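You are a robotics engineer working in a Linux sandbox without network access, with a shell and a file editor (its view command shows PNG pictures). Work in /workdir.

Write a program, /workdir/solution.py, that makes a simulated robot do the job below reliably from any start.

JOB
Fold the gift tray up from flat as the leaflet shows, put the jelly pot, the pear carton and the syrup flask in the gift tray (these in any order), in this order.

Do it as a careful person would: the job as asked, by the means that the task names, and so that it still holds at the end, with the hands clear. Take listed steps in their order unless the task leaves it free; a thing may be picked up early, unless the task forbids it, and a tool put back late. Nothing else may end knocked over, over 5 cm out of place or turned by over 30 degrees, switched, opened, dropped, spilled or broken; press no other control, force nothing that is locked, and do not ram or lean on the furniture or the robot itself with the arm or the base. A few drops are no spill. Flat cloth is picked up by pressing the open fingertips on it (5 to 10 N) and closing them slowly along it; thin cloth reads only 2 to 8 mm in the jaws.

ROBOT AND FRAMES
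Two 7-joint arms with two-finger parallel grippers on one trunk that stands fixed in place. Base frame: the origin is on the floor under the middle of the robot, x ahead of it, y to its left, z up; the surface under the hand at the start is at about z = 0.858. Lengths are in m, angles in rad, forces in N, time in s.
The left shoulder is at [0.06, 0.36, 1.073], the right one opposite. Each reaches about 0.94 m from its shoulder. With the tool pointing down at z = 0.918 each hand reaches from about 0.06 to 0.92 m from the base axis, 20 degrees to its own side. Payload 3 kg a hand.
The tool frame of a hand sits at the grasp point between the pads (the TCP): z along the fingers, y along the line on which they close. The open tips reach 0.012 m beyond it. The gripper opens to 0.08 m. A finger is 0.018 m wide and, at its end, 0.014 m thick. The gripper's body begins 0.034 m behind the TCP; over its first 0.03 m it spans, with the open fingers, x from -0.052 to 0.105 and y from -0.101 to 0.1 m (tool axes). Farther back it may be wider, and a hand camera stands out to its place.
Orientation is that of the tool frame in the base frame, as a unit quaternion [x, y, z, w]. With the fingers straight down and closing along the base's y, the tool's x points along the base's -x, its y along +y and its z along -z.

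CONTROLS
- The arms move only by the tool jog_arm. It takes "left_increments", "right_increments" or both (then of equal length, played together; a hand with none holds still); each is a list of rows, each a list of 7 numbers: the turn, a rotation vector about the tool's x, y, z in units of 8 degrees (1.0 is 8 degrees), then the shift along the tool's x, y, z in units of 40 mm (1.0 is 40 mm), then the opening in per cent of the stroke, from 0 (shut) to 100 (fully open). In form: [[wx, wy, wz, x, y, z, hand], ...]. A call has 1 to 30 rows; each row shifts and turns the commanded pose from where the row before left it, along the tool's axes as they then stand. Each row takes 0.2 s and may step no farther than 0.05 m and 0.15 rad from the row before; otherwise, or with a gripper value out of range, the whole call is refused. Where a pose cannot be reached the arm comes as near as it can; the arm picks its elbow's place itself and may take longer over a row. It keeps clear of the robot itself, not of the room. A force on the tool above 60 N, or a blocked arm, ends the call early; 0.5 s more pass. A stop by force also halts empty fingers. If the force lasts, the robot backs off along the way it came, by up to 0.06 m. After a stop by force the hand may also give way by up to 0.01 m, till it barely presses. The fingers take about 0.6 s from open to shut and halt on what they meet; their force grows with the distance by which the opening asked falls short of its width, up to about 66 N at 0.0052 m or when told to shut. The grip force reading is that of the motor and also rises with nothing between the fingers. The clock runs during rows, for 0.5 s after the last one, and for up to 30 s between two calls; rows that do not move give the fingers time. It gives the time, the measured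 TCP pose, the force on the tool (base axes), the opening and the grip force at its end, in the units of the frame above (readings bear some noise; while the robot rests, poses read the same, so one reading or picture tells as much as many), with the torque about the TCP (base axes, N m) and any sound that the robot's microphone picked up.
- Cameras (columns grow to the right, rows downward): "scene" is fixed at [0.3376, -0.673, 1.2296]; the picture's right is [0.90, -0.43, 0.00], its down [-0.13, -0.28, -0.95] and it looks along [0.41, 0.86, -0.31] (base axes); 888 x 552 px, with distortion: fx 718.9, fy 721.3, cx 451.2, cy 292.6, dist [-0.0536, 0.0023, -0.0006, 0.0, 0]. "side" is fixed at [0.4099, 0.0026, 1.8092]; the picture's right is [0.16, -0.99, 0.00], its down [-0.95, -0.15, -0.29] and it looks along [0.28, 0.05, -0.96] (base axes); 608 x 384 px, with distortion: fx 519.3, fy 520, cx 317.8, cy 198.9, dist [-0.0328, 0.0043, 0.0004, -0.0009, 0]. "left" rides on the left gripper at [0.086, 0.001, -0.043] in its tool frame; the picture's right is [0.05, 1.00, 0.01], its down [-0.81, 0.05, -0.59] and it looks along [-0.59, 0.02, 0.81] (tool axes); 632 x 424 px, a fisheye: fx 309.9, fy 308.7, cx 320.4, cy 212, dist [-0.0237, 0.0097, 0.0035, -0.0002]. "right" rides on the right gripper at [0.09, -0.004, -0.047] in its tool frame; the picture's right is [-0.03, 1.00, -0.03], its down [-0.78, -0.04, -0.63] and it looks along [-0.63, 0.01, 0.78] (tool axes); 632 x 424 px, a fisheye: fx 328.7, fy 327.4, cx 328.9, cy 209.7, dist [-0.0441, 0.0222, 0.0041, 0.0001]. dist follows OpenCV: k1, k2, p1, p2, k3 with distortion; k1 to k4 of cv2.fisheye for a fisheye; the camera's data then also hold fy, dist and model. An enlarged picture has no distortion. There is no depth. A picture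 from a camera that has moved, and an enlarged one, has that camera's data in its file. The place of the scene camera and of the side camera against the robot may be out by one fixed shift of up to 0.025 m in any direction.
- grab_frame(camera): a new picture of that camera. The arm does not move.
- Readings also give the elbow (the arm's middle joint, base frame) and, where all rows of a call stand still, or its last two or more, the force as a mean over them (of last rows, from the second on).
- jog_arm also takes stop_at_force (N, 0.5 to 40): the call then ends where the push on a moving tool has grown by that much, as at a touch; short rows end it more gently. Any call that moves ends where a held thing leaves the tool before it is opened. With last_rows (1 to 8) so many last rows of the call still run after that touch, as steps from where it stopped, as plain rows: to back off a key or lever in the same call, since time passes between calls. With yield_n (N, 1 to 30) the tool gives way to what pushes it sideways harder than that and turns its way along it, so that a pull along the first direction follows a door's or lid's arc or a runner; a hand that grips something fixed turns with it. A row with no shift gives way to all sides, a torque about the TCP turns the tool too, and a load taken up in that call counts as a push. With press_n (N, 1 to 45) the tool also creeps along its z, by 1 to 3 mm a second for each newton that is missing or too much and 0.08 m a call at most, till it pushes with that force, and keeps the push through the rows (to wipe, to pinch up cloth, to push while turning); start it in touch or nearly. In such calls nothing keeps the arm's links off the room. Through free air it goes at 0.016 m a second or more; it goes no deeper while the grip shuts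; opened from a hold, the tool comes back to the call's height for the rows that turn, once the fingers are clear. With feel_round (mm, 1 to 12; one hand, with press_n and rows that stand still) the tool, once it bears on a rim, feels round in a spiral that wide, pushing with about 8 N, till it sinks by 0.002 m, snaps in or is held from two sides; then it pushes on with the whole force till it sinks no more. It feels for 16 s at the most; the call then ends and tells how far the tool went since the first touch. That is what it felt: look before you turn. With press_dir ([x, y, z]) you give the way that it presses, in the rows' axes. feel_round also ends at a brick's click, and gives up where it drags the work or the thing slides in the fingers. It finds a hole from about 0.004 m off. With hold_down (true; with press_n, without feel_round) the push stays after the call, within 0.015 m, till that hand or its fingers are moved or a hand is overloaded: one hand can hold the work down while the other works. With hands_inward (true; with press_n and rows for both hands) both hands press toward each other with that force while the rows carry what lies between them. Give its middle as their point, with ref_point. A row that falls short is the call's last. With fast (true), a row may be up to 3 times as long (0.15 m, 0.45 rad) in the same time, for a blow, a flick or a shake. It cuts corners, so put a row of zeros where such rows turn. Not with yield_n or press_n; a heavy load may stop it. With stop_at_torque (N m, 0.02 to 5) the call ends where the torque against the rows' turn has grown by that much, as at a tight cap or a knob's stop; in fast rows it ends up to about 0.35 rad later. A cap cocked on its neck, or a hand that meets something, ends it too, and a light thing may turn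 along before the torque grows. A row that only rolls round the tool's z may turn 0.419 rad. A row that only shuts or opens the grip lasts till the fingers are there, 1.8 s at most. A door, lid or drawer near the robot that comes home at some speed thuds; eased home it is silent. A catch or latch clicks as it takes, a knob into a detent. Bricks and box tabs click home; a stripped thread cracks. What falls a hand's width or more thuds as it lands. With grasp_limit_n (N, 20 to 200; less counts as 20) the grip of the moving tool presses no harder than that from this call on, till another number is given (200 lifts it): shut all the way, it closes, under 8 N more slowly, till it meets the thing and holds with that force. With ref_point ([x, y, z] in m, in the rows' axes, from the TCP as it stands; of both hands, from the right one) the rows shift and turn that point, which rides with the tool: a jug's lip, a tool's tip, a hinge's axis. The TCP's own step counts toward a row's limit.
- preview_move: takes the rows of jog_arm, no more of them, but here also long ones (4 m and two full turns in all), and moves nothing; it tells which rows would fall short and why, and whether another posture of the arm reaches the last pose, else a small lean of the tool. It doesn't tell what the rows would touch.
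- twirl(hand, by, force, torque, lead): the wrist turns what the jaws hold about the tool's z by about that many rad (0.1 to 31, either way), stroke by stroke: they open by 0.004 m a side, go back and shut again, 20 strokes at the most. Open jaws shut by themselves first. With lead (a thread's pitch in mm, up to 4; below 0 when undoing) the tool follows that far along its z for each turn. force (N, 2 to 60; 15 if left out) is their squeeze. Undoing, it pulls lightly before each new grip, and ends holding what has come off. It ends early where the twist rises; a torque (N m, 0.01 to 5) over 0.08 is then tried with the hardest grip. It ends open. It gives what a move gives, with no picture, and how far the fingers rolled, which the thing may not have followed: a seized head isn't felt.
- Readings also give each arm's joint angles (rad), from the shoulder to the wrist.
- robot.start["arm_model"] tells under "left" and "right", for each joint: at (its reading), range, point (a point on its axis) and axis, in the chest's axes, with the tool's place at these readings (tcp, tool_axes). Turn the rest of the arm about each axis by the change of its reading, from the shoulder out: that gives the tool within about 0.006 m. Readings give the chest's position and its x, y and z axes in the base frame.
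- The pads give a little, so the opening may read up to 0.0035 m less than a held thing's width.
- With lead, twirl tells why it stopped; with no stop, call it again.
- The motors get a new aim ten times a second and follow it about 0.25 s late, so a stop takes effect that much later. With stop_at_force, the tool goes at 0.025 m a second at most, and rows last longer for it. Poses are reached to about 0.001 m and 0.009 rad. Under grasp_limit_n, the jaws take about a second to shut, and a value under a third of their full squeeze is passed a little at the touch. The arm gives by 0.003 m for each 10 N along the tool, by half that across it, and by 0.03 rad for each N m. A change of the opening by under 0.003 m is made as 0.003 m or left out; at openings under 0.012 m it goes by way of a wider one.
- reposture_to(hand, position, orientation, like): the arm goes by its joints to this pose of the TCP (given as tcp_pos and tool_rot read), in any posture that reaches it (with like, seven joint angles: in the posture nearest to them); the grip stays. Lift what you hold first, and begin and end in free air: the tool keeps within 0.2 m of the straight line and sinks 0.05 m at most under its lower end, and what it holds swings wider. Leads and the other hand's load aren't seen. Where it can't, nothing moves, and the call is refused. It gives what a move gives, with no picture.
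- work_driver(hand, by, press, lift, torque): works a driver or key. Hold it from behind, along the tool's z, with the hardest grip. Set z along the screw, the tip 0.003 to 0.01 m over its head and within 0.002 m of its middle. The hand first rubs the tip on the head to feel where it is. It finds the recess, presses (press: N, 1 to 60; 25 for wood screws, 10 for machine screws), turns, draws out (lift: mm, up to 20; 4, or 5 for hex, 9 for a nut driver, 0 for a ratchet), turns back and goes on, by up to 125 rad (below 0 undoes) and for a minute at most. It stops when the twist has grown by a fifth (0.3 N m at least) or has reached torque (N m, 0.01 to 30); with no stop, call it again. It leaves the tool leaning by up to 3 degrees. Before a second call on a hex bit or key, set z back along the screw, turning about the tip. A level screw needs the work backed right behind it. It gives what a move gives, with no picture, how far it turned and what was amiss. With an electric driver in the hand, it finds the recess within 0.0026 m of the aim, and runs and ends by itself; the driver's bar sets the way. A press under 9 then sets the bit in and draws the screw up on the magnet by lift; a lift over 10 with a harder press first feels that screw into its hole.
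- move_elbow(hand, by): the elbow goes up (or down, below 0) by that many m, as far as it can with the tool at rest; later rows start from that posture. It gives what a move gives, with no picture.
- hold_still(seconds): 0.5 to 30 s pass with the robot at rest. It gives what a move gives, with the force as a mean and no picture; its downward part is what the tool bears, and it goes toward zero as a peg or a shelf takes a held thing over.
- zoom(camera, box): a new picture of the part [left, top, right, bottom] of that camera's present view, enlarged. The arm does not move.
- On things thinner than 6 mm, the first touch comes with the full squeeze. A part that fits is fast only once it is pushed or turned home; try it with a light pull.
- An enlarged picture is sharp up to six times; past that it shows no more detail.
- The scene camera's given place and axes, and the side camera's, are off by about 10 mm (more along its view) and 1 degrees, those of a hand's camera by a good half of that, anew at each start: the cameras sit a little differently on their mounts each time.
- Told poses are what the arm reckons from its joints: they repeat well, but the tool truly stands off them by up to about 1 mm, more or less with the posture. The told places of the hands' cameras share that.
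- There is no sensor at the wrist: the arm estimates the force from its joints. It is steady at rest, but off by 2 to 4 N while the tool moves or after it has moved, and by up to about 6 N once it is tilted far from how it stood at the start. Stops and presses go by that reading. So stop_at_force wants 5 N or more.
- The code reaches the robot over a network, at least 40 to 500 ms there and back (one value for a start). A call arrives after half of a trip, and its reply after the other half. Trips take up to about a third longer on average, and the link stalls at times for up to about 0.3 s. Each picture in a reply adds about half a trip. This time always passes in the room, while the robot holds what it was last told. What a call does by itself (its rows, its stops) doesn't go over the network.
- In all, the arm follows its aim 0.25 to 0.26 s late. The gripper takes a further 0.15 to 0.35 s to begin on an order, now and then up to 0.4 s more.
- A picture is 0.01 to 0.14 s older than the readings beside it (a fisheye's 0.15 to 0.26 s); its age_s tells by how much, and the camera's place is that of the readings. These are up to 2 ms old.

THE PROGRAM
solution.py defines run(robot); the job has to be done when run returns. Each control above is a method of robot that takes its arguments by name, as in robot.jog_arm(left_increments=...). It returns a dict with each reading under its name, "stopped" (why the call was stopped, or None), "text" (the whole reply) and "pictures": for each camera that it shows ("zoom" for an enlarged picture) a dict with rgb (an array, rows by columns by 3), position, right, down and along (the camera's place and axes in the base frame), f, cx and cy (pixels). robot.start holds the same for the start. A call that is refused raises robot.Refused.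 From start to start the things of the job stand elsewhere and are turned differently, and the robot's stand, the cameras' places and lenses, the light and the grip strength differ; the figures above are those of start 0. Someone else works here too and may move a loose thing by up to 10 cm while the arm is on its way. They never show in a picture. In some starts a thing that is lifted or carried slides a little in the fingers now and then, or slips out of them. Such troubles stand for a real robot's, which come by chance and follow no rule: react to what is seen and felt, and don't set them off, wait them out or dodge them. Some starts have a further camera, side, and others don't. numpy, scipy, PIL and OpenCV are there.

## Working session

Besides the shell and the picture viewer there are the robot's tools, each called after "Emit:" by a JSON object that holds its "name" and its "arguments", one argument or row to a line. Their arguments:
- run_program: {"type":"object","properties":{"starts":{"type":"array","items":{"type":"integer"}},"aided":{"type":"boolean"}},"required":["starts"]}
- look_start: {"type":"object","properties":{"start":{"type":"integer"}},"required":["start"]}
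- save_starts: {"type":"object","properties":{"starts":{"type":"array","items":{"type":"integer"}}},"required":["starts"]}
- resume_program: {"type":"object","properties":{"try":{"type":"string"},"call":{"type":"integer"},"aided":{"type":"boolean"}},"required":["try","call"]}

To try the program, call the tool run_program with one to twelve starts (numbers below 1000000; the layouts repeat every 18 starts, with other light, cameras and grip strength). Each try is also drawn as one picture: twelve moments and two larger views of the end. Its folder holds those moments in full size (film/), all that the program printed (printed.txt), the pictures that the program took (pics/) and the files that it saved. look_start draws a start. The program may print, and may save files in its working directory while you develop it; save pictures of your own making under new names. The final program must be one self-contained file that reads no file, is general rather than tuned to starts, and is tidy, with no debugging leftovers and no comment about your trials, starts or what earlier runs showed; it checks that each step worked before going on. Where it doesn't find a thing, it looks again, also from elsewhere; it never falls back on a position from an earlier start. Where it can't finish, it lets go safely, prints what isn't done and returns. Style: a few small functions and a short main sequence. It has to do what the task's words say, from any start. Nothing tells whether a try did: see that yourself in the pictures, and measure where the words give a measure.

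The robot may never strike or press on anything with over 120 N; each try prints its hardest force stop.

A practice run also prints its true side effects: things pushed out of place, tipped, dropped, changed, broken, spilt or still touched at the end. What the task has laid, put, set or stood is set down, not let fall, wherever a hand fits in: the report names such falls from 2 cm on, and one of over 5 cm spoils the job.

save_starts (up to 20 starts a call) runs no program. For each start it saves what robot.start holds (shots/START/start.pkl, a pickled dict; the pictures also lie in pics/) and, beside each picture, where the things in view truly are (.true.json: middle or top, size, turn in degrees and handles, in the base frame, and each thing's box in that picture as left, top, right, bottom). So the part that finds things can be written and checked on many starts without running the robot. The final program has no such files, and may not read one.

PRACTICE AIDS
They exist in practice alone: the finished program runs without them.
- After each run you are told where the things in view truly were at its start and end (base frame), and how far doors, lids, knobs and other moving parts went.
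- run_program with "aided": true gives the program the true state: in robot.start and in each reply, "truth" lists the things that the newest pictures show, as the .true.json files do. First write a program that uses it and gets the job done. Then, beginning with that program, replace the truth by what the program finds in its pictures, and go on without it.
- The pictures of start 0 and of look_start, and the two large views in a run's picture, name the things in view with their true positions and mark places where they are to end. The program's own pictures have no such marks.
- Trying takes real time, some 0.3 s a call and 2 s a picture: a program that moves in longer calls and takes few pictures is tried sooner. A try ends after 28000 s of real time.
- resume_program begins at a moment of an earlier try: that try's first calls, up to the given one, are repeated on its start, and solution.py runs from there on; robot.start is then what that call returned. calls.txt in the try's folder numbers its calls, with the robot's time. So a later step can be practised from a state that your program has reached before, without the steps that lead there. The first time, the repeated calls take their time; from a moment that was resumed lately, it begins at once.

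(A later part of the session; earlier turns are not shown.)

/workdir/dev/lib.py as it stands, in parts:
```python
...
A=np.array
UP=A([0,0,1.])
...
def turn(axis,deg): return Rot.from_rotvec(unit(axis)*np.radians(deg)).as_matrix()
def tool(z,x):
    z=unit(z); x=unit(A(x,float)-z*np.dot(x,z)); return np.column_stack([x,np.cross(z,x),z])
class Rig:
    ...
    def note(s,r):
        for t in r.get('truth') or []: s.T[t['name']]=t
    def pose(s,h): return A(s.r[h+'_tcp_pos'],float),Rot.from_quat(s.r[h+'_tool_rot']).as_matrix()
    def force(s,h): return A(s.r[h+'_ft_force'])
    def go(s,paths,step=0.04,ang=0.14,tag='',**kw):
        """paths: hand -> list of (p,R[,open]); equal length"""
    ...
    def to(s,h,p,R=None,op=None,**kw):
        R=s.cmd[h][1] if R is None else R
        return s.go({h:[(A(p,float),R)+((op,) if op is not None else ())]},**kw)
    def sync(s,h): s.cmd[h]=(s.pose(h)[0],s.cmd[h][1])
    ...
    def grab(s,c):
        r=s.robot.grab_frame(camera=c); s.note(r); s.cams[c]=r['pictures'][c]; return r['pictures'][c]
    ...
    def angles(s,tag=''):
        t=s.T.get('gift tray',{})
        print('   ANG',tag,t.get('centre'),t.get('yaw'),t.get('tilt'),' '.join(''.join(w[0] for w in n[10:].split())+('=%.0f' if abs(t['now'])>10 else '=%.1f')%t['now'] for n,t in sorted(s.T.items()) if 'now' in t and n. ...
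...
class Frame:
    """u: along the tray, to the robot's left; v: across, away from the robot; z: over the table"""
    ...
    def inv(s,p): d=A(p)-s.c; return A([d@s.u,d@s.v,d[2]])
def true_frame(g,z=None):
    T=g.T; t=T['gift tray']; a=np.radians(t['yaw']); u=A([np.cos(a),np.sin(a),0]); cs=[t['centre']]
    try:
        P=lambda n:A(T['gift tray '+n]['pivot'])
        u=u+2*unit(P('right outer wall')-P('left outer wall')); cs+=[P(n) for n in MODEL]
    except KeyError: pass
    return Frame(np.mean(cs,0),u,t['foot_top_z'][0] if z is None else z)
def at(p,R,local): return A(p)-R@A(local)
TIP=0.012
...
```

```bash
cd /workdir && ls && cat dev/lib.py && cat dev/e8.py && cat last.sh && cat mont.py && cat dev/topv.py
```

```text
dev
last.sh
mont.py
pics
runs
shots
solution.py
start0
v
import numpy as np, cv2, pickle
from scipy.spatial.transform import Rotation as Rot
np.set_printoptions(precision=4,suppress=True,linewidth=200)
A=np.array
UP=A([0,0,1.])
def unit(v): v=A(v,float); return v/np.linalg.norm(v)
def turn(axis,deg): return Rot.from_rotvec(unit(axis)*np.radians(deg)).as_matrix()
def tool(z,x):
    z=unit(z); x=unit(A(x,float)-z*np.dot(x,z)); return np.column_stack([x,np.cross(z,x),z])
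class Rig:
    def __init__(s,robot):
        s.robot=robot; s.r=robot.start; s.cmd={}; s.open={}; s.T={}; s.cams=dict(robot.start.get('pictures',{}))
        for h in('left','right'):
            s.cmd[h]=s.pose(h); s.open[h]=float(np.clip(s.r[h+'_finger_gap']/0.0008,0,100))
            if s.open[h]<2: s.open[h]=0
        s.note(s.r)
    def note(s,r):
        for t in r.get('truth') or []: s.T[t['name']]=t
    def pose(s,h): return A(s.r[h+'_tcp_pos'],float),Rot.from_quat(s.r[h+'_tool_rot']).as_matrix()
    def force(s,h): return A(s.r[h+'_ft_force'])
    def go(s,paths,step=0.04,ang=0.14,tag='',**kw):
        """paths: hand -> list of (p,R[,open]); equal length"""
        hands=list(paths); rows={h:[] for h in hands}; poses={h:[] for h in hands}
        cur={h:s.cmd[h] for h in hands}
        for k in range(len(paths[hands[0]])):
            n=1
            for h in hands:
                w=paths[h][k]
                n=max(n,int(np.ceil(np.linalg.norm(w[0]-cur[h][0])/step)),int(np.ceil(Rot.from_matrix(cur[h][1].T@w[1]).magnitude()/ang)))
            for h in hands:
                w=paths[h][k]; p,R=cur[h]
                if len(w)>2: s.open[h]=w[2]
                dp=(w[0]-p)/n; dw=Rot.from_matrix(R.T@w[1]).as_rotvec()/n; dR=Rot.from_rotvec(dw).as_matrix()
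                for i in range(n):
                    rows[h].append([*(np.degrees(dw)/8).tolist(),*(R.T@dp/0.04).tolist(),float(s.open[h])])
                    p=p+dp; R=R@dR; poses[h].append((p,R))
                cur[h]=(p,R)
        N=len(rows[hands[0]])
        for i in range(0,N,30):
            s.r=s.robot.jog_arm(**{h+'_increments':rows[h][i:i+30] for h in hands},**kw); s.note(s.r)
            for h in hands: s.cmd[h]=poses[h][min(i+30,N)-1]
            if s.r['stopped'] or 'out of reach' in s.r['text']: break
        for h in hands:
            p,R=s.pose(h); e=p-s.cmd[h][0]; ea=np.degrees(Rot.from_matrix(R.T@s.cmd[h][1]).magnitude())
            if not getattr(s,'quiet',False) or s.extra() or s.r['stopped']: print(f"[{s.r['time']:.1f}] {tag} {h} n={N} p={(s.F.inv(p)*1000).round(1) if hasattr(s,'F') else p} e={(e*1000).round(1)} {ea:.1f}deg F={s.force(h).round(1)} gap={s.r[h+'_finger_gap']} gf={s.r[h+'_grasp_force']}",(s.r['stopped'] or '')[:90], s.extra())
            if s.r['stopped'] or 'press_n' in kw: s.cmd[h]=(p,R)
        if 'out of reach' in s.r['text']: raise RuntimeError('reach')
        return s.r
    def extra(s):
        return ' | '.join(l for l in s.r['text'].split('\n') if not l.startswith(('left_','right_','chest','time','stopped','stops so far')) and 'joints allow' not in l)
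    def to(s,h,p,R=None,op=None,**kw):
        R=s.cmd[h][1] if R is None else R
        return s.go({h:[(A(p,float),R)+((op,) if op is not None else ())]},**kw)
    def sync(s,h): s.cmd[h]=(s.pose(h)[0],s.cmd[h][1])
    def touch(s,h,p,R=None):
        s.to(h,A(p)+[0,0,.025],R); s.to(h,A(p)-[0,0,.02],stop_at_force=6,step=.004); q=s.cmd[h][0]; s.to(h,q-[0,0,.002]); z=s.pose(h)[0][2]
        s.to(h,q+[0,0,.02]); s.sync(h); return z
    def grab(s,c):
        r=s.robot.grab_frame(camera=c); s.note(r); s.cams[c]=r['pictures'][c]; return r['pictures'][c]
    def zoom_at(s,c,p,half):
        if c not in s.cams: s.grab(c)
        k=s.cams[c]; d=A(p)-k['position']; z=d@k['along']; u=k['cx']+k['f']*(d@k['right'])/z; v=k['cy']+k['f']*(d@k['down'])/z; w=k['f']*half/z
        H,W=k['rgb'].shape[:2]
        r=s.robot.zoom(camera=c,box=[int(max(0,u-w)),int(max(0,v-w*.62)),int(min(W,u+w)),int(min(H,v+w*.62))]); s.note(r); return r['pictures']['zoom']
    def angles(s,tag=''):
        t=s.T.get('gift tray',{})
        print('   ANG',tag,t.get('centre'),t.get('yaw'),t.get('tilt'),' '.join(''.join(w[0] for w in n[10:].split())+('=%.0f' if abs(t['now'])>10 else '=%.1f')%t['now'] for n,t in sorted(s.T.items()) if 'now' in t and n.startswith('gift') and abs(t['now'])>.6))
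MODEL={'back wall':(0,.0665),'front wall':(0,-.0665),'left outer wall':(-.113,0),'right outer wall':(.113,0)}
class Frame:
    """u: along the tray, to the robot's left; v: across, away from the robot; z: over the table"""
    def __init__(s,c,u,z): s.u=unit([u[0],u[1],0]); s.u*=np.sign(s.u[1]); s.v=np.cross(s.u,UP); s.c=A([c[0],c[1],z])
    def __call__(s,u,v,z): return s.c+s.u*u+s.v*v+UP*z
    def d(s,u,v,z): return s.u*u+s.v*v+UP*z
    def inv(s,p): d=A(p)-s.c; return A([d@s.u,d@s.v,d[2]])
def true_frame(g,z=None):
    T=g.T; t=T['gift tray']; a=np.radians(t['yaw']); u=A([np.cos(a),np.sin(a),0]); cs=[t['centre']]
    try:
        P=lambda n:A(T['gift tray '+n]['pivot'])
        u=u+2*unit(P('right outer wall')-P('left outer wall')); cs+=[P(n) for n in MODEL]
    except KeyError: pass
    return Frame(np.mean(cs,0),u,t['foot_top_z'][0] if z is None else z)
def at(p,R,local): return A(p)-R@A(local)
TIP=0.012

def run(robot):
    g=Rig(robot)
    try: main(g,robot)
    except RuntimeError as e: print('ERR',e)
    finally: print(' '*3000+'.')
def main(g,robot):
    g.note(robot.hold_still(seconds=0.5))
    g.F=F=true_frame(g); g.quiet=True
    RL=tool(-UP,-F.v); RR=tool(F.d(.6,0,-1),F.u)
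    g.go({'left':[(F(.2,0,.15),RL,50)],'right':[(F(-0.1,0,.25),RR,100)]})
    F.c[2]=z0=.8646
    g.to('right',F(-.1,0,.03)); g.sync('right')
    g.to('right',F(-.1,0,.003+TIP+.003-.014),step=.005)
    loc=[0,.02,TIP]
    def show(t):
        p,R=g.pose('left'); g.angles(f"{t} {(F.inv(p+R@A(loc))*1000).round(1)} {g.force('left')}")
    for name,V,r,hu in (('ear',-.09,.061,.110),):
        def P(a,pin,rot=0,rr=r):
            R=turn(F.v,-5+rot)@RL
            return at(F(hu+rr*np.cos(np.radians(a))-pin,V,.0018+rr*np.sin(np.radians(a))),R,loc),R
        g.to('left',P(0,-.015)[0]+[0,0,.1],P(0,0)[1],50)
        g.to('left',P(0,-.015)[0]+[0,0,.02]); g.sync('left')
        g.to('left',*P(0,-.015),step=.004)
        g.to('left',*P(0,.004),step=.004); show(0)
        g.go({'left':[P(a,.004-a*.00005) for a in (4,8,12,16,20,25,30,35,40,45,50)]},step=.004); show(40)
        g.to('left',g.cmd['left'][0]+F.u*.03); show('free')
        g.to('left',g.cmd['left'][0]+F.u*.04+UP*.02,None,0)
        R=tool(-UP,F.u); loc=[-.009,0,TIP]
        Q=lambda du,z:(at(F(hu+du,V,z),R,loc),R)
        g.to('left',*Q(.08,.03)); g.to('left',*Q(.08,.008),step=.01)
        for du,z,t in ((.0015,.03,0),(.0015,.03,0),(.0015,.03,5),(.0015,.03,30),(.0015,.03,30),(-.02,.025,0),(-.03,.02,0),(-.04,.018,0),(-.045,.013,0),(-.045,.013,20)):
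            g.go({'left':[Q(.04,.012),Q(.0015,.03),Q(du,z)]},step=.008); show((du,z,t))
            if t: g.note(robot.hold_still(seconds=t))
            g.go({'left':[Q(.0015,.025),Q(.04,.008),Q(.08,.008)]},step=.015); show('free')
        g.note(robot.hold_still(seconds=30)); show('30s')
        g.note(robot.hold_still(seconds=30)); show('60s')
#!/bin/bash
d=$(ls -d runs/* | tail -${1:-1} | head -1); echo $d; sed 's/ *$//' $d/printed.txt | grep -v '^$' | cut -c1-${2:-260}
import sys,cv2,numpy as np
def mont(ims,cols,w=None):
    if w: ims=[cv2.resize(i,(w,int(i.shape[0]*w/i.shape[1])),interpolation=cv2.INTER_AREA if w<i.shape[1] else cv2.INTER_CUBIC) for i in ims]
    H=max(i.shape[0] for i in ims);W=max(i.shape[1] for i in ims)
    rows=-(-len(ims)//cols);o=np.zeros((rows*H,cols*W,3),np.uint8)
    for k,i in enumerate(ims): o[k//cols*H:k//cols*H+i.shape[0],k%cols*W:k%cols*W+i.shape[1]]=i
    return o
if __name__=='__main__':
    out,cols,w=sys.argv[1],int(sys.argv[2]),int(sys.argv[3])
    ims=[]
    for f in sys.argv[4:]:
        i=cv2.imread(f); i=cv2.resize(i,(w,int(i.shape[0]*w/i.shape[1])),interpolation=cv2.INTER_AREA if w<i.shape[1] else cv2.INTER_CUBIC)
        cv2.putText(i,f[-34:],(3,12),0,0.4,(0,255,255),1); ims.append(i)
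    cv2.imwrite(out,mont(ims,cols))
import numpy as np,cv2,pickle,sys
sys.path.insert(0,'.')
from mont import mont
def project(k,P):
    d=P-k['position']; x,y,z=d@k['right'],d@k['down'],d@k['along']; z=np.maximum(z,1e-6); x=x/z;y=y/z
    D=k.get('dist'); r2=x*x+y*y
    if k.get('model')=='fisheye':
        r=np.sqrt(r2)+1e-12;t=np.arctan(r);s=t*(1+D[0]*t**2+D[1]*t**4+D[2]*t**6+D[3]*t**8)/r;x,y=x*s,y*s
    elif D is not None:
        s=1+D[0]*r2+D[1]*r2**2+D[4]*r2**3; x,y=x*s+2*D[2]*x*y+D[3]*(r2+2*x*x),y*s+D[2]*(r2+2*y*y)+2*D[3]*x*y
    return np.stack([k['cx']+k['f']*x,k['cy']+k.get('fy',k['f'])*y],-1)
if __name__=='__main__':
  ims=[]
  for s in range(18):
    st=pickle.load(open(f'shots/{s}/start.pkl','rb'))
    X,Y=np.meshgrid(np.arange(1.0,0.2,-.0025),np.arange(.72,-.48,-.0025),indexing='ij')
    P=np.stack([X,Y,X*0+.86],-1); o=None
    for c,m in (('left',Y>0.02),('right',Y<=0.02)):
        k=st['pictures'][c]; uv=project(k,P).astype(np.float32); im=cv2.remap(k['rgb'][...,::-1],uv[...,0],uv[...,1],1)
        o=im if o is None else np.where(m[...,None],im,o)
    k=st['pictures']['side']; uv=project(k,P).astype(np.float32); im=cv2.remap(k['rgb'][...,::-1],uv[...,0],uv[...,1],1)
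    o=np.where(o.sum(-1,keepdims=True)==0,im,o).copy()
    for x in (.4,.6,.8): cv2.line(o,(0,int((1-x)/.0025)),(480,int((1-x)/.0025)),(0,255,0),1)
    for y in (0,): cv2.line(o,(int((.72-y)/.0025),0),(int((.72-y)/.0025),320),(0,255,0),1)
    cv2.putText(o,str(s),(5,25),0,.9,(0,255,255),2); ims.append(o)
  cv2.imwrite('v/a.png',mont(ims,4))
```

View /workdir/start0/pics/000_scene.png

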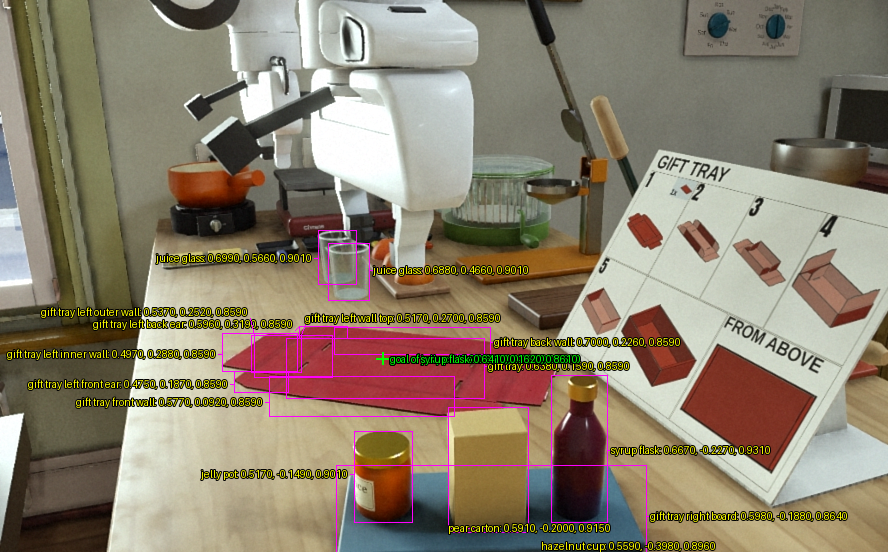

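View /workdir/start0/pics/000_side.png

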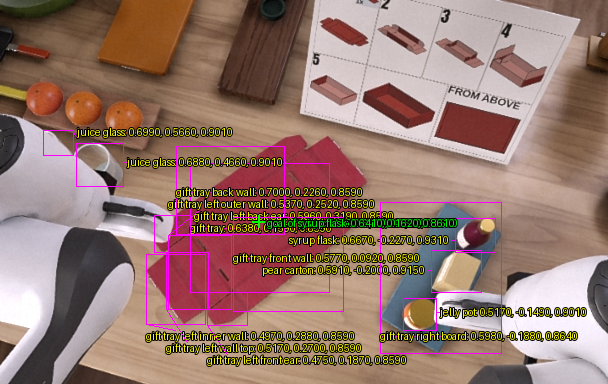

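```bash
cd /workdir && python3 dev/topv.py && cat shots/8/pics/000_left.true.json | head -c 2500; ls runs | tail -3
```

```text
{"time_s": 0.0, "things": [{"name": "gift tray", "centre": [0.597, 0.071, 0.866], "size": [0.226, 0.133, 0.003], "yaw": 116.0, "tilt": 0, "foot_top_z": [0.864, 0.867], "box": [165, 98, 371, 249]}, {"name": "jelly pot", "centre": [0.644, -0.24, 0.912], "size": [0.05, 0.05, 0.069], "yaw": -103.0, "tilt": 0, "foot_top_z": [0.877, 0.946], "box": [44, 194, 90, 247]}, {"name": "gift tray inside", "top": [0.593, 0.069, 0.867], "size": [0.182, 0.106], "yaw": 116.0}, {"name": "pear carton", "centre": [0.558, -0.201, 0.921], "size": [0.052, 0.037, 0.087], "yaw": 34.0, "tilt": 0, "foot_top_z": [0.877, 0.964], "box": [28, 133, 99, 209]}, {"name": "syrup flask", "centre": [0.484, -0.155, 0.941], "size": [0.042, 0.042, 0.127], "yaw": -6.0, "tilt": 0, "foot_top_z": [0.877, 1.004], "box": [17, 86, 107, 156]}, {"name": "hazelnut cup", "centre": [0.523, -0.353, 0.902], "size": [0.104, 0.072, 0.075], "yaw": -110.0, "tilt": 0, "foot_top_z": [0.864, 0.94], "handles": [[0.508, -0.396, 0.906]], "box": [-16, 119, 44, 184]}, {"name": "gift tray right back ear", "centre": [0.456, 0.157, 0.866], "handles": [[0.449, 0.182, 0.866]], "moves": "turns", "axis": [0.9, 0.44, 0.0], "pivot": [0.467, 0.13, 0.866], "now": 0.0, "shut_open": [90.0, 0.0], "box": [309, 49, 382, 97]}, {"name": "gift tray right outer wall", "centre": [0.537, 0.195, 0.866], "moves": "turns", "axis": [0.9, 0.44, 0.0], "pivot": [0.548, 0.173, 0.866], "now": 0.0, "shut_open": [90.0, 0.0], "box": [330, 79, 409, 197]}, {"name": "gift tray right wall top", "centre": [0.525, 0.219, 0.866], "moves": "turns", "axis": [0.9, 0.44, 0.0], "pivot": [0.527, 0.216, 0.866], "now": 0.0, "shut_open": [90.0, 0.0], "box": [373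, 83, 412, 183]}, {"name": "gift tray back wall", "centre": [0.515, 0.032, 0.866], "moves": "turns", "axis": [-0.44, 0.9, 0.0], "pivot": [0.537, 0.042, 0.866], "now": 0.0, "shut_open": [90.0, 0.0], "box": [146, 57, 327, 172]}, {"name": "gift tray right inner wall", "centre": [0.513, 0.244, 0.866], "handles": [[0.507, 0.258, 0.866]], "moves": "turns", "axis": [0.9, 0.44, 0.0], "pivot": [0.524, 0.222, 0.866], "now": 0.0, "shut_open": [90.0, 0.0], "box": [378, 68, 447, 183]}, {"name": "gift tray right board", "centre": [0.562, -0.196, 0.871], "size": [0.114, 0.242, 0.013], "yaw": 65.0, "tilt": 0, "foot_top_z": [0.864, 0.877], "box": [52, 48, 141, 234]}, {"name": "gift tray right front ear", "centre": [0.617, 0.235, 0.866], "handles": [[0.602, 0.256, 0.866]], "moves": "turns", "axis": [0.9, 0.44, 0.0], "pivot": [0.631, 016_start8
017_start8
018_start8
```

View /workdir/v/a.png

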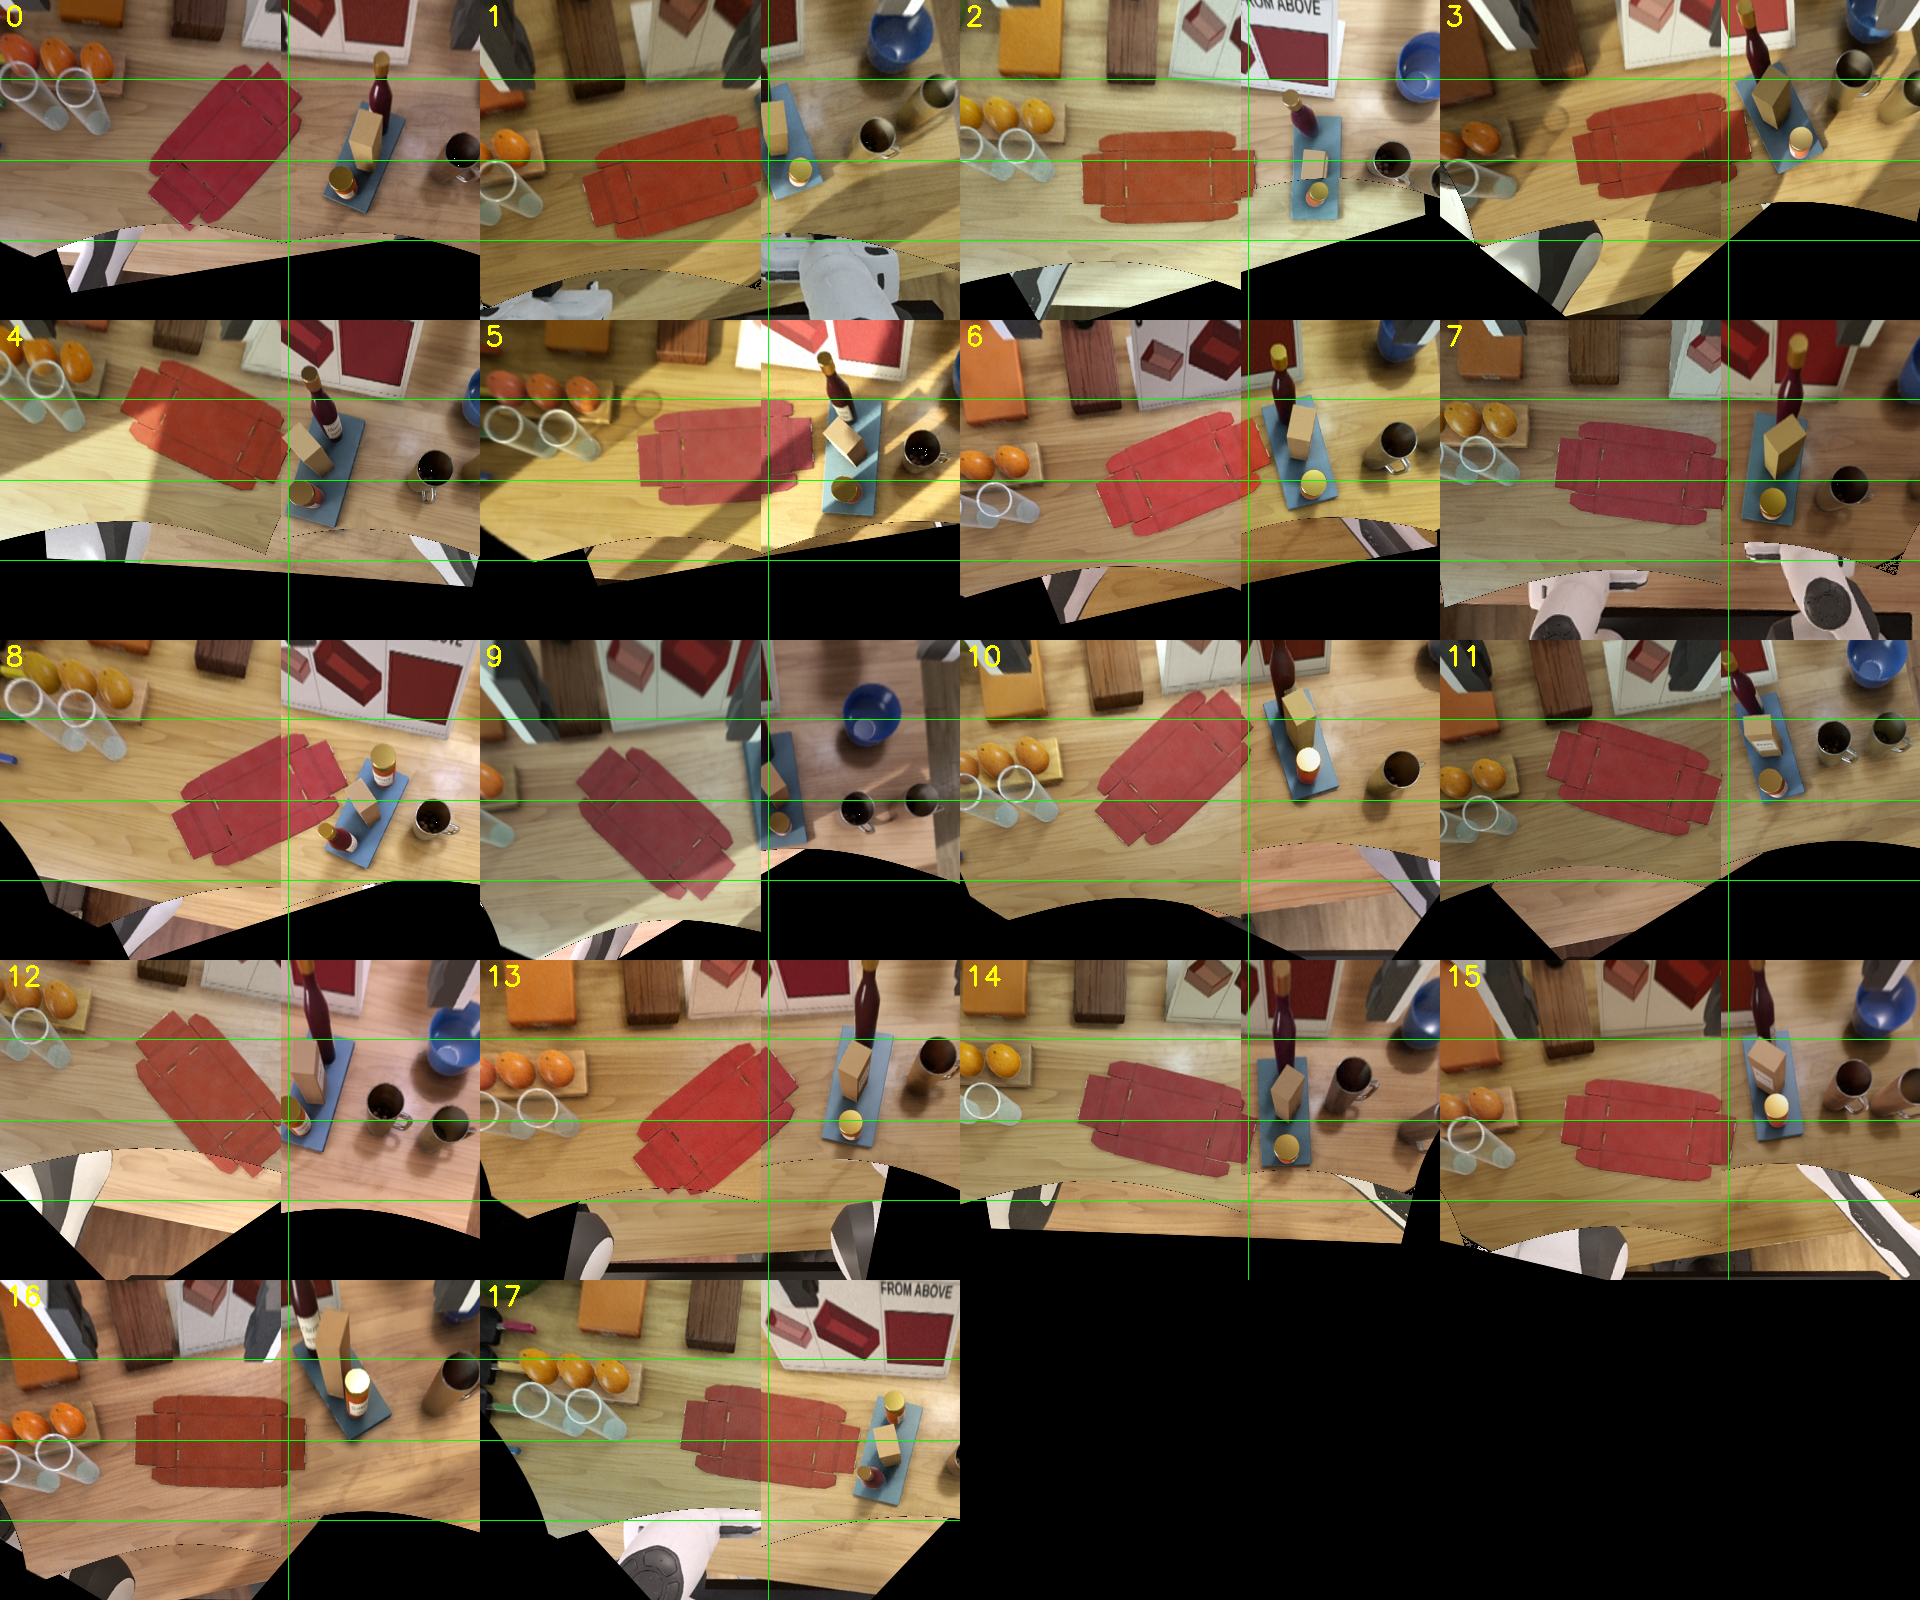

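```bash
cd /workdir && cat > dev/e9.py <<'E'
def main(g,robot):
    g.note(robot.hold_still(seconds=0.5))
    z0=.8646
    g.F=F=true_frame(g,z0)
    RL=tool(-UP,-F.v)
    g.to('left',F(0,0,.1),RL,100); g.to('left',F(0,0,.03)); g.sync('left')
    g.to('left',F(0,0,.003+TIP-.006),step=.004); g.angles('pressed')
    G=Frame((.52,.2),(0,1,0),z0)
    g.to('left',G(0,0,.003+TIP-.006),tool(-UP,-G.v),step=.008); g.angles('dragged')
    g.to('left',G(0,0,.1)); g.angles('free')
    g.F=F=true_frame(g,z0)
    g.to('left',F(.12,-.075,.1),tool(-UP,F.u))
    t=np.radians(45); RR=tool(F.d(np.sin(t),0,-np.cos(t)),F.u)
    g.to('right',F(-.09,0,.25),RR,100)
    g.to('right',at(F(-.09,0,.02),RR,[-.009,0,TIP])); g.sync('right')
    g.to('right',at(F(-.09,0,.003-.014),RR,[-.009,0,TIP]),step=.004); g.angles('held')
    for u in (.1,.08,.06,.04,.02,0):
        d=g.cmd['left'][1].T@(F(u,-.075,.013)-g.cmd['left'][0])/.04
        print(u,robot.preview_move(left_increments=[[0,0,0,*d,100]])['text'][:200])
    g.grab('scene')
E
cat dev/lib.py dev/e9.py > solution.py
```

```text
(no output)
```

Emit:
{"name": "run_program", "arguments": {
  "starts": [8],
  "aided": true
}}

```text
start 8: the program ran to its end; ended at 24 s after 17 calls; force stops 0; side effects: gift tray is still touched; picture: runs/019_start8/film.png
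truly, at the start (base frame, m): gift tray middle [0.597, 0.071, 0.866], turned 116.0 degrees; jelly pot middle [0.644, -0.24, 0.912], turned -103.0 degrees; gift tray inside top [0.593, 0.069, 0.867], turned 116.0 degrees; pear carton middle [0.558, -0.201, 0.921], turned 34.0 degrees; syrup flask middle [0.484, -0.155, 0.941], turned -6.0 degrees; hazelnut cup middle [0.523, -0.353, 0.902], turned -110.0 degrees; gift tray right back ear middle [0.456, 0.157, 0.866], turned to 0.0 degrees (shut 90.0, open 0.0); gift tray right outer wall middle [0.537, 0.195, 0.866], turned to 0.0 degrees (shut 90.0, open 0.0); gift tray right wall top middle [0.525, 0.219, 0.866], turned to 0.0 degrees (shut 90.0, open 0.0); gift tray back wall middle [0.515, 0.032, 0.866], turned to 0.0 degrees (shut 90.0, open 0.0); gift tray right inner wall middle [0.513, 0.244, 0.866], turned to 0.0 degrees (shut 90.0, open 0.0); gift tray right board middle [0.562, -0.196, 0.871], turned 65.0 degrees; gift tray right front ear middle [0.617, 0.235, 0.866], turned to 0.0 degrees (shut 90.0, open 0.0); gift tray front wall middle [0.679, 0.11, 0.866], turned to 0.0 degrees (shut 90.0, open 0.0); gift tray left back ear middle [0.577, -0.093, 0.866], turned to 0.0 degrees (shut 90.0, open 0.0); gift tray left outer wall middle [0.657, -0.053, 0.866], turned to 0.0 degrees (shut 90.0, open 0.0)
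truly, at the end (base frame, m): gift tray middle [0.547, 0.148, 0.866], turned 109.0 degrees; jelly pot middle [0.644, -0.24, 0.912], turned -103.0 degrees; gift tray inside top [0.543, 0.147, 0.867], turned 109.0 degrees; pear carton middle [0.558, -0.201, 0.921], turned 34.0 degrees; syrup flask middle [0.484, -0.155, 0.941], turned -6.0 degrees; gift tray left outer wall middle [0.591, 0.018, 0.866], turned to 0.0 degrees (shut 90.0, open 0.0); gift tray left wall top middle [0.6, -0.008, 0.866], turned to 0.0 degrees (shut 90.0, open 0.0); gift tray left inner wall middle [0.608, -0.034, 0.866], turned to 0.0 degrees (shut 90.0, open 0.0); gift tray right back ear middle [0.418, 0.251, 0.866], turned to 0.0 degrees (shut 90.0, open 0.0); gift tray left back ear middle [0.507, -0.012, 0.866], turned to 0.1 degrees (shut 90.0, open 0.0); gift tray left front ear middle [0.676, 0.045, 0.866], turned to 0.0 degrees (shut 90.0, open 0.0); gift tray right outer wall middle [0.503, 0.278, 0.866], turned to 0.0 degrees (shut 90.0, open 0.0); gift tray back wall middle [0.461, 0.119, 0.866], turned to 0.1 degrees (shut 90.0, open 0.0); gift tray front wall middle [0.633, 0.177, 0.866], turned to 0.0 degrees (shut 90.0, open 0.0); gift tray right wall top middle [0.494, 0.304, 0.866], turned to -0.0 degrees (shut 90.0, open 0.0); gift tray right inner wall middle [0.485, 0.33, 0.866], turned to -0.0 degrees (shut 90.0, open 0.0)
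truly, parts that move: gift tray right back ear turns from 90 (shut) to 0 (open) degrees: 0 at the start, 0 to 0 on the way, 0 at the end; gift tray right outer wall turns from 90 (shut) to 0 (open) degrees: 0 at the start, 0 to 0 on the way, 0 at the end; gift tray right wall top turns from 90 (shut) to 0 (open) degrees: 0 at the start, 0 to 0 on the way, -0 at the end; gift tray back wall turns from 90 (shut) to 0 (open) degrees: 0 at the start, 0 to 0.1 on the way, 0.1 at the end; gift tray right inner wall turns from 90 (shut) to 0 (open) degrees: 0 at the start, 0 to 0 on the way, -0 at the end; gift tray right front ear turns from 90 (shut) to 0 (open) degrees: 0 at the start, 0 to 0 on the way, 0 at the end; gift tray front wall turns from 90 (shut) to 0 (open) degrees: 0 at the start, 0 to 0 on the way, 0 at the end; gift tray left back ear turns from 90 (shut) to 0 (open) degrees: 0 at the start, 0 to 0.1 on the way, 0.1 at the end
                                                                                                                                                                                                                                                                                                                                                                                                                                                                                                                                                                                                                                                                                                                                                                                                                                                                                                                                                                                                                                                                                                                                                                                                                                                                                                                                                                                                                                                                                                    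                                                                                                                                                                                                                                                                                                                                                                                                                                                                                                                                                                                                                                                                                                                                                                                                                                                                                                                                                                                                                                                                                              .
```

```bash
cd /workdir && ./last.sh; tail -4 runs/019*/calls.txt | cut -c1-150
```

```text
runs/019_start8
[3.1]  left n=6 p=[ -0.7  -0.4 100.7] e=[-0.1 -0.8  0.7] 0.2deg F=[0.1 0.1 2.7] gap=0.08 gf=0.0
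[4.3]  left n=2 p=[-0.2 -0.5 30.3] e=[-0.4 -0.4  0.3] 0.1deg F=[0.8 0.2 2.2] gap=0.08 gf=0.0
[6.2]  left n=6 p=[-0.9  0.1 15. ] e=[ 0.5 -0.8  6. ] 0.2deg F=[-3.6  3.7 14.8] gap=0.08 gf=0.0
   ANG pressed [0.597, 0.071, 0.866] 116.0 0
[10.7]  left n=19 p=[146.2 -11.8  15.3] e=[ 2.8 -2.5  6.3] 0.3deg F=[ 4.  -5.5 12.5] gap=0.0794 gf=0.1
   ANG dragged [0.547, 0.148, 0.866] 109.0 0
[12.0]  left n=3 p=[150.1 -12.5 100.1] e=[0.5 0.7 0.1] 0.3deg F=[0.9 0.3 0.7] gap=0.08 gf=0.1
   ANG free [0.547, 0.148, 0.866] 109.0 0
[14.6]  left n=9 p=[120.1 -74.2  99.6] e=[ 0.7  0.3 -0.4] 0.3deg F=[ 1.4 -1.1  0.7] gap=0.08 gf=0.0
[17.5]  right n=11 p=[-89.8  -0.2 249.8] e=[-0.2  0.2 -0.2] 0.4deg F=[ 0.4 -0.6 -0.9] gap=0.08 gf=0.1
[19.4]  right n=6 p=[-92.4   0.2  35.5] e=[ 0.3 -0.2  0.7] 0.3deg F=[ 1.2 -0.3 -0.3] gap=0.08 gf=0.0
[21.8]  right n=8 p=[-92.   -0.1  17.9] e=[-0.1  0.1 14.1] 0.4deg F=[-10.   -5.5  31.6] gap=0.0796 gf=0.1
   ANG held [0.547, 0.148, 0.866] 109.0 0
0.1 every row is in reach
0.08 every row is in reach
0.06 every row is in reach
0.04 every row is in reach
0.02 every row is in reach
0 every row is in reach
                                                                                                                                                                                                                                                                    
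14 22.6 s preview_move
15 22.9 s preview_move
16 23.1 s preview_move
17 23.3 s grab_frame
```

```bash
cd /workdir && ls runs/019*/pics; cp runs/019*/pics/*scene.png v/ 2>/dev/null; cp $(ls runs/019*/pics/*scene.png | tail -1) v/a.png
```

```text
000_left.json
000_left.png
000_right.json
000_right.png
000_scene.json
000_scene.png
000_side.json
000_side.png
021_scene.json
021_scene.png
```

View /workdir/v/a.png

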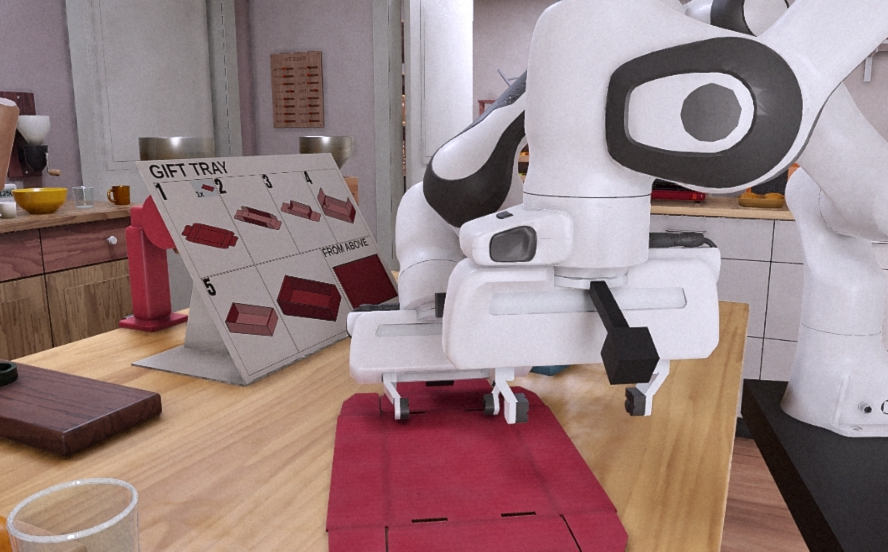

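```bash
cd /workdir && cat > dev/e10.py <<'E'
def main(g,robot):
    g.note(robot.hold_still(seconds=0.5))
    z0=.8646
    g.F=F=true_frame(g,z0); g.quiet=True
    R0=tool(-UP,F.u); loc=[0,-.04,TIP]
    def show(t):
        p,R=g.pose('left'); f=g.force('left'); g.angles(f"{t} {(F.inv(p+R@A(loc))*1000).round(1)} F={A([f@F.u,f@F.v,f[2]]).round(1)}")
    U=.01
    def P(a,pin,z,tilt):
        R=turn(F.u,-tilt)@R0
        return at(F(U,-(.0665+.0485*np.cos(np.radians(a))-pin),z+.0485*np.sin(np.radians(a))),R,loc),R
    R=P(0,0,0,3)[1]; print('inner finger dz',(R@A([0,.08,0]))[2])
    for pin,z,tilt,slow in ((.005,.0012,3,1),(.005,.0012,3,0),(.003,.0012,3,0),(.008,.0012,3,0),(.005,.0007,3,0)):
        print('--',pin,z,tilt,slow)
        g.to('left',P(0,-.01,z,tilt)[0]+[0,0,.03],P(0,0,z,tilt)[1],100); g.sync('left')
        g.to('left',*P(0,-.01,z,tilt),step=.004); show('down')
        g.to('left',*P(0,pin,z,tilt),step=.003); show('in')
        if slow:
            for a in (1,2,3,3,3,5,5,7,7,10,10):
                g.to('left',*P(a,pin,z,tilt)); show(a)
        else:
            g.go({'left':[P(a,pin,z,tilt) for a in (5,10)]}); show(10)
        g.to('left',*P(10,-.01,z,tilt)); show('free')
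E
cat dev/lib.py dev/e10.py > solution.py
```

```text
(no output)
```

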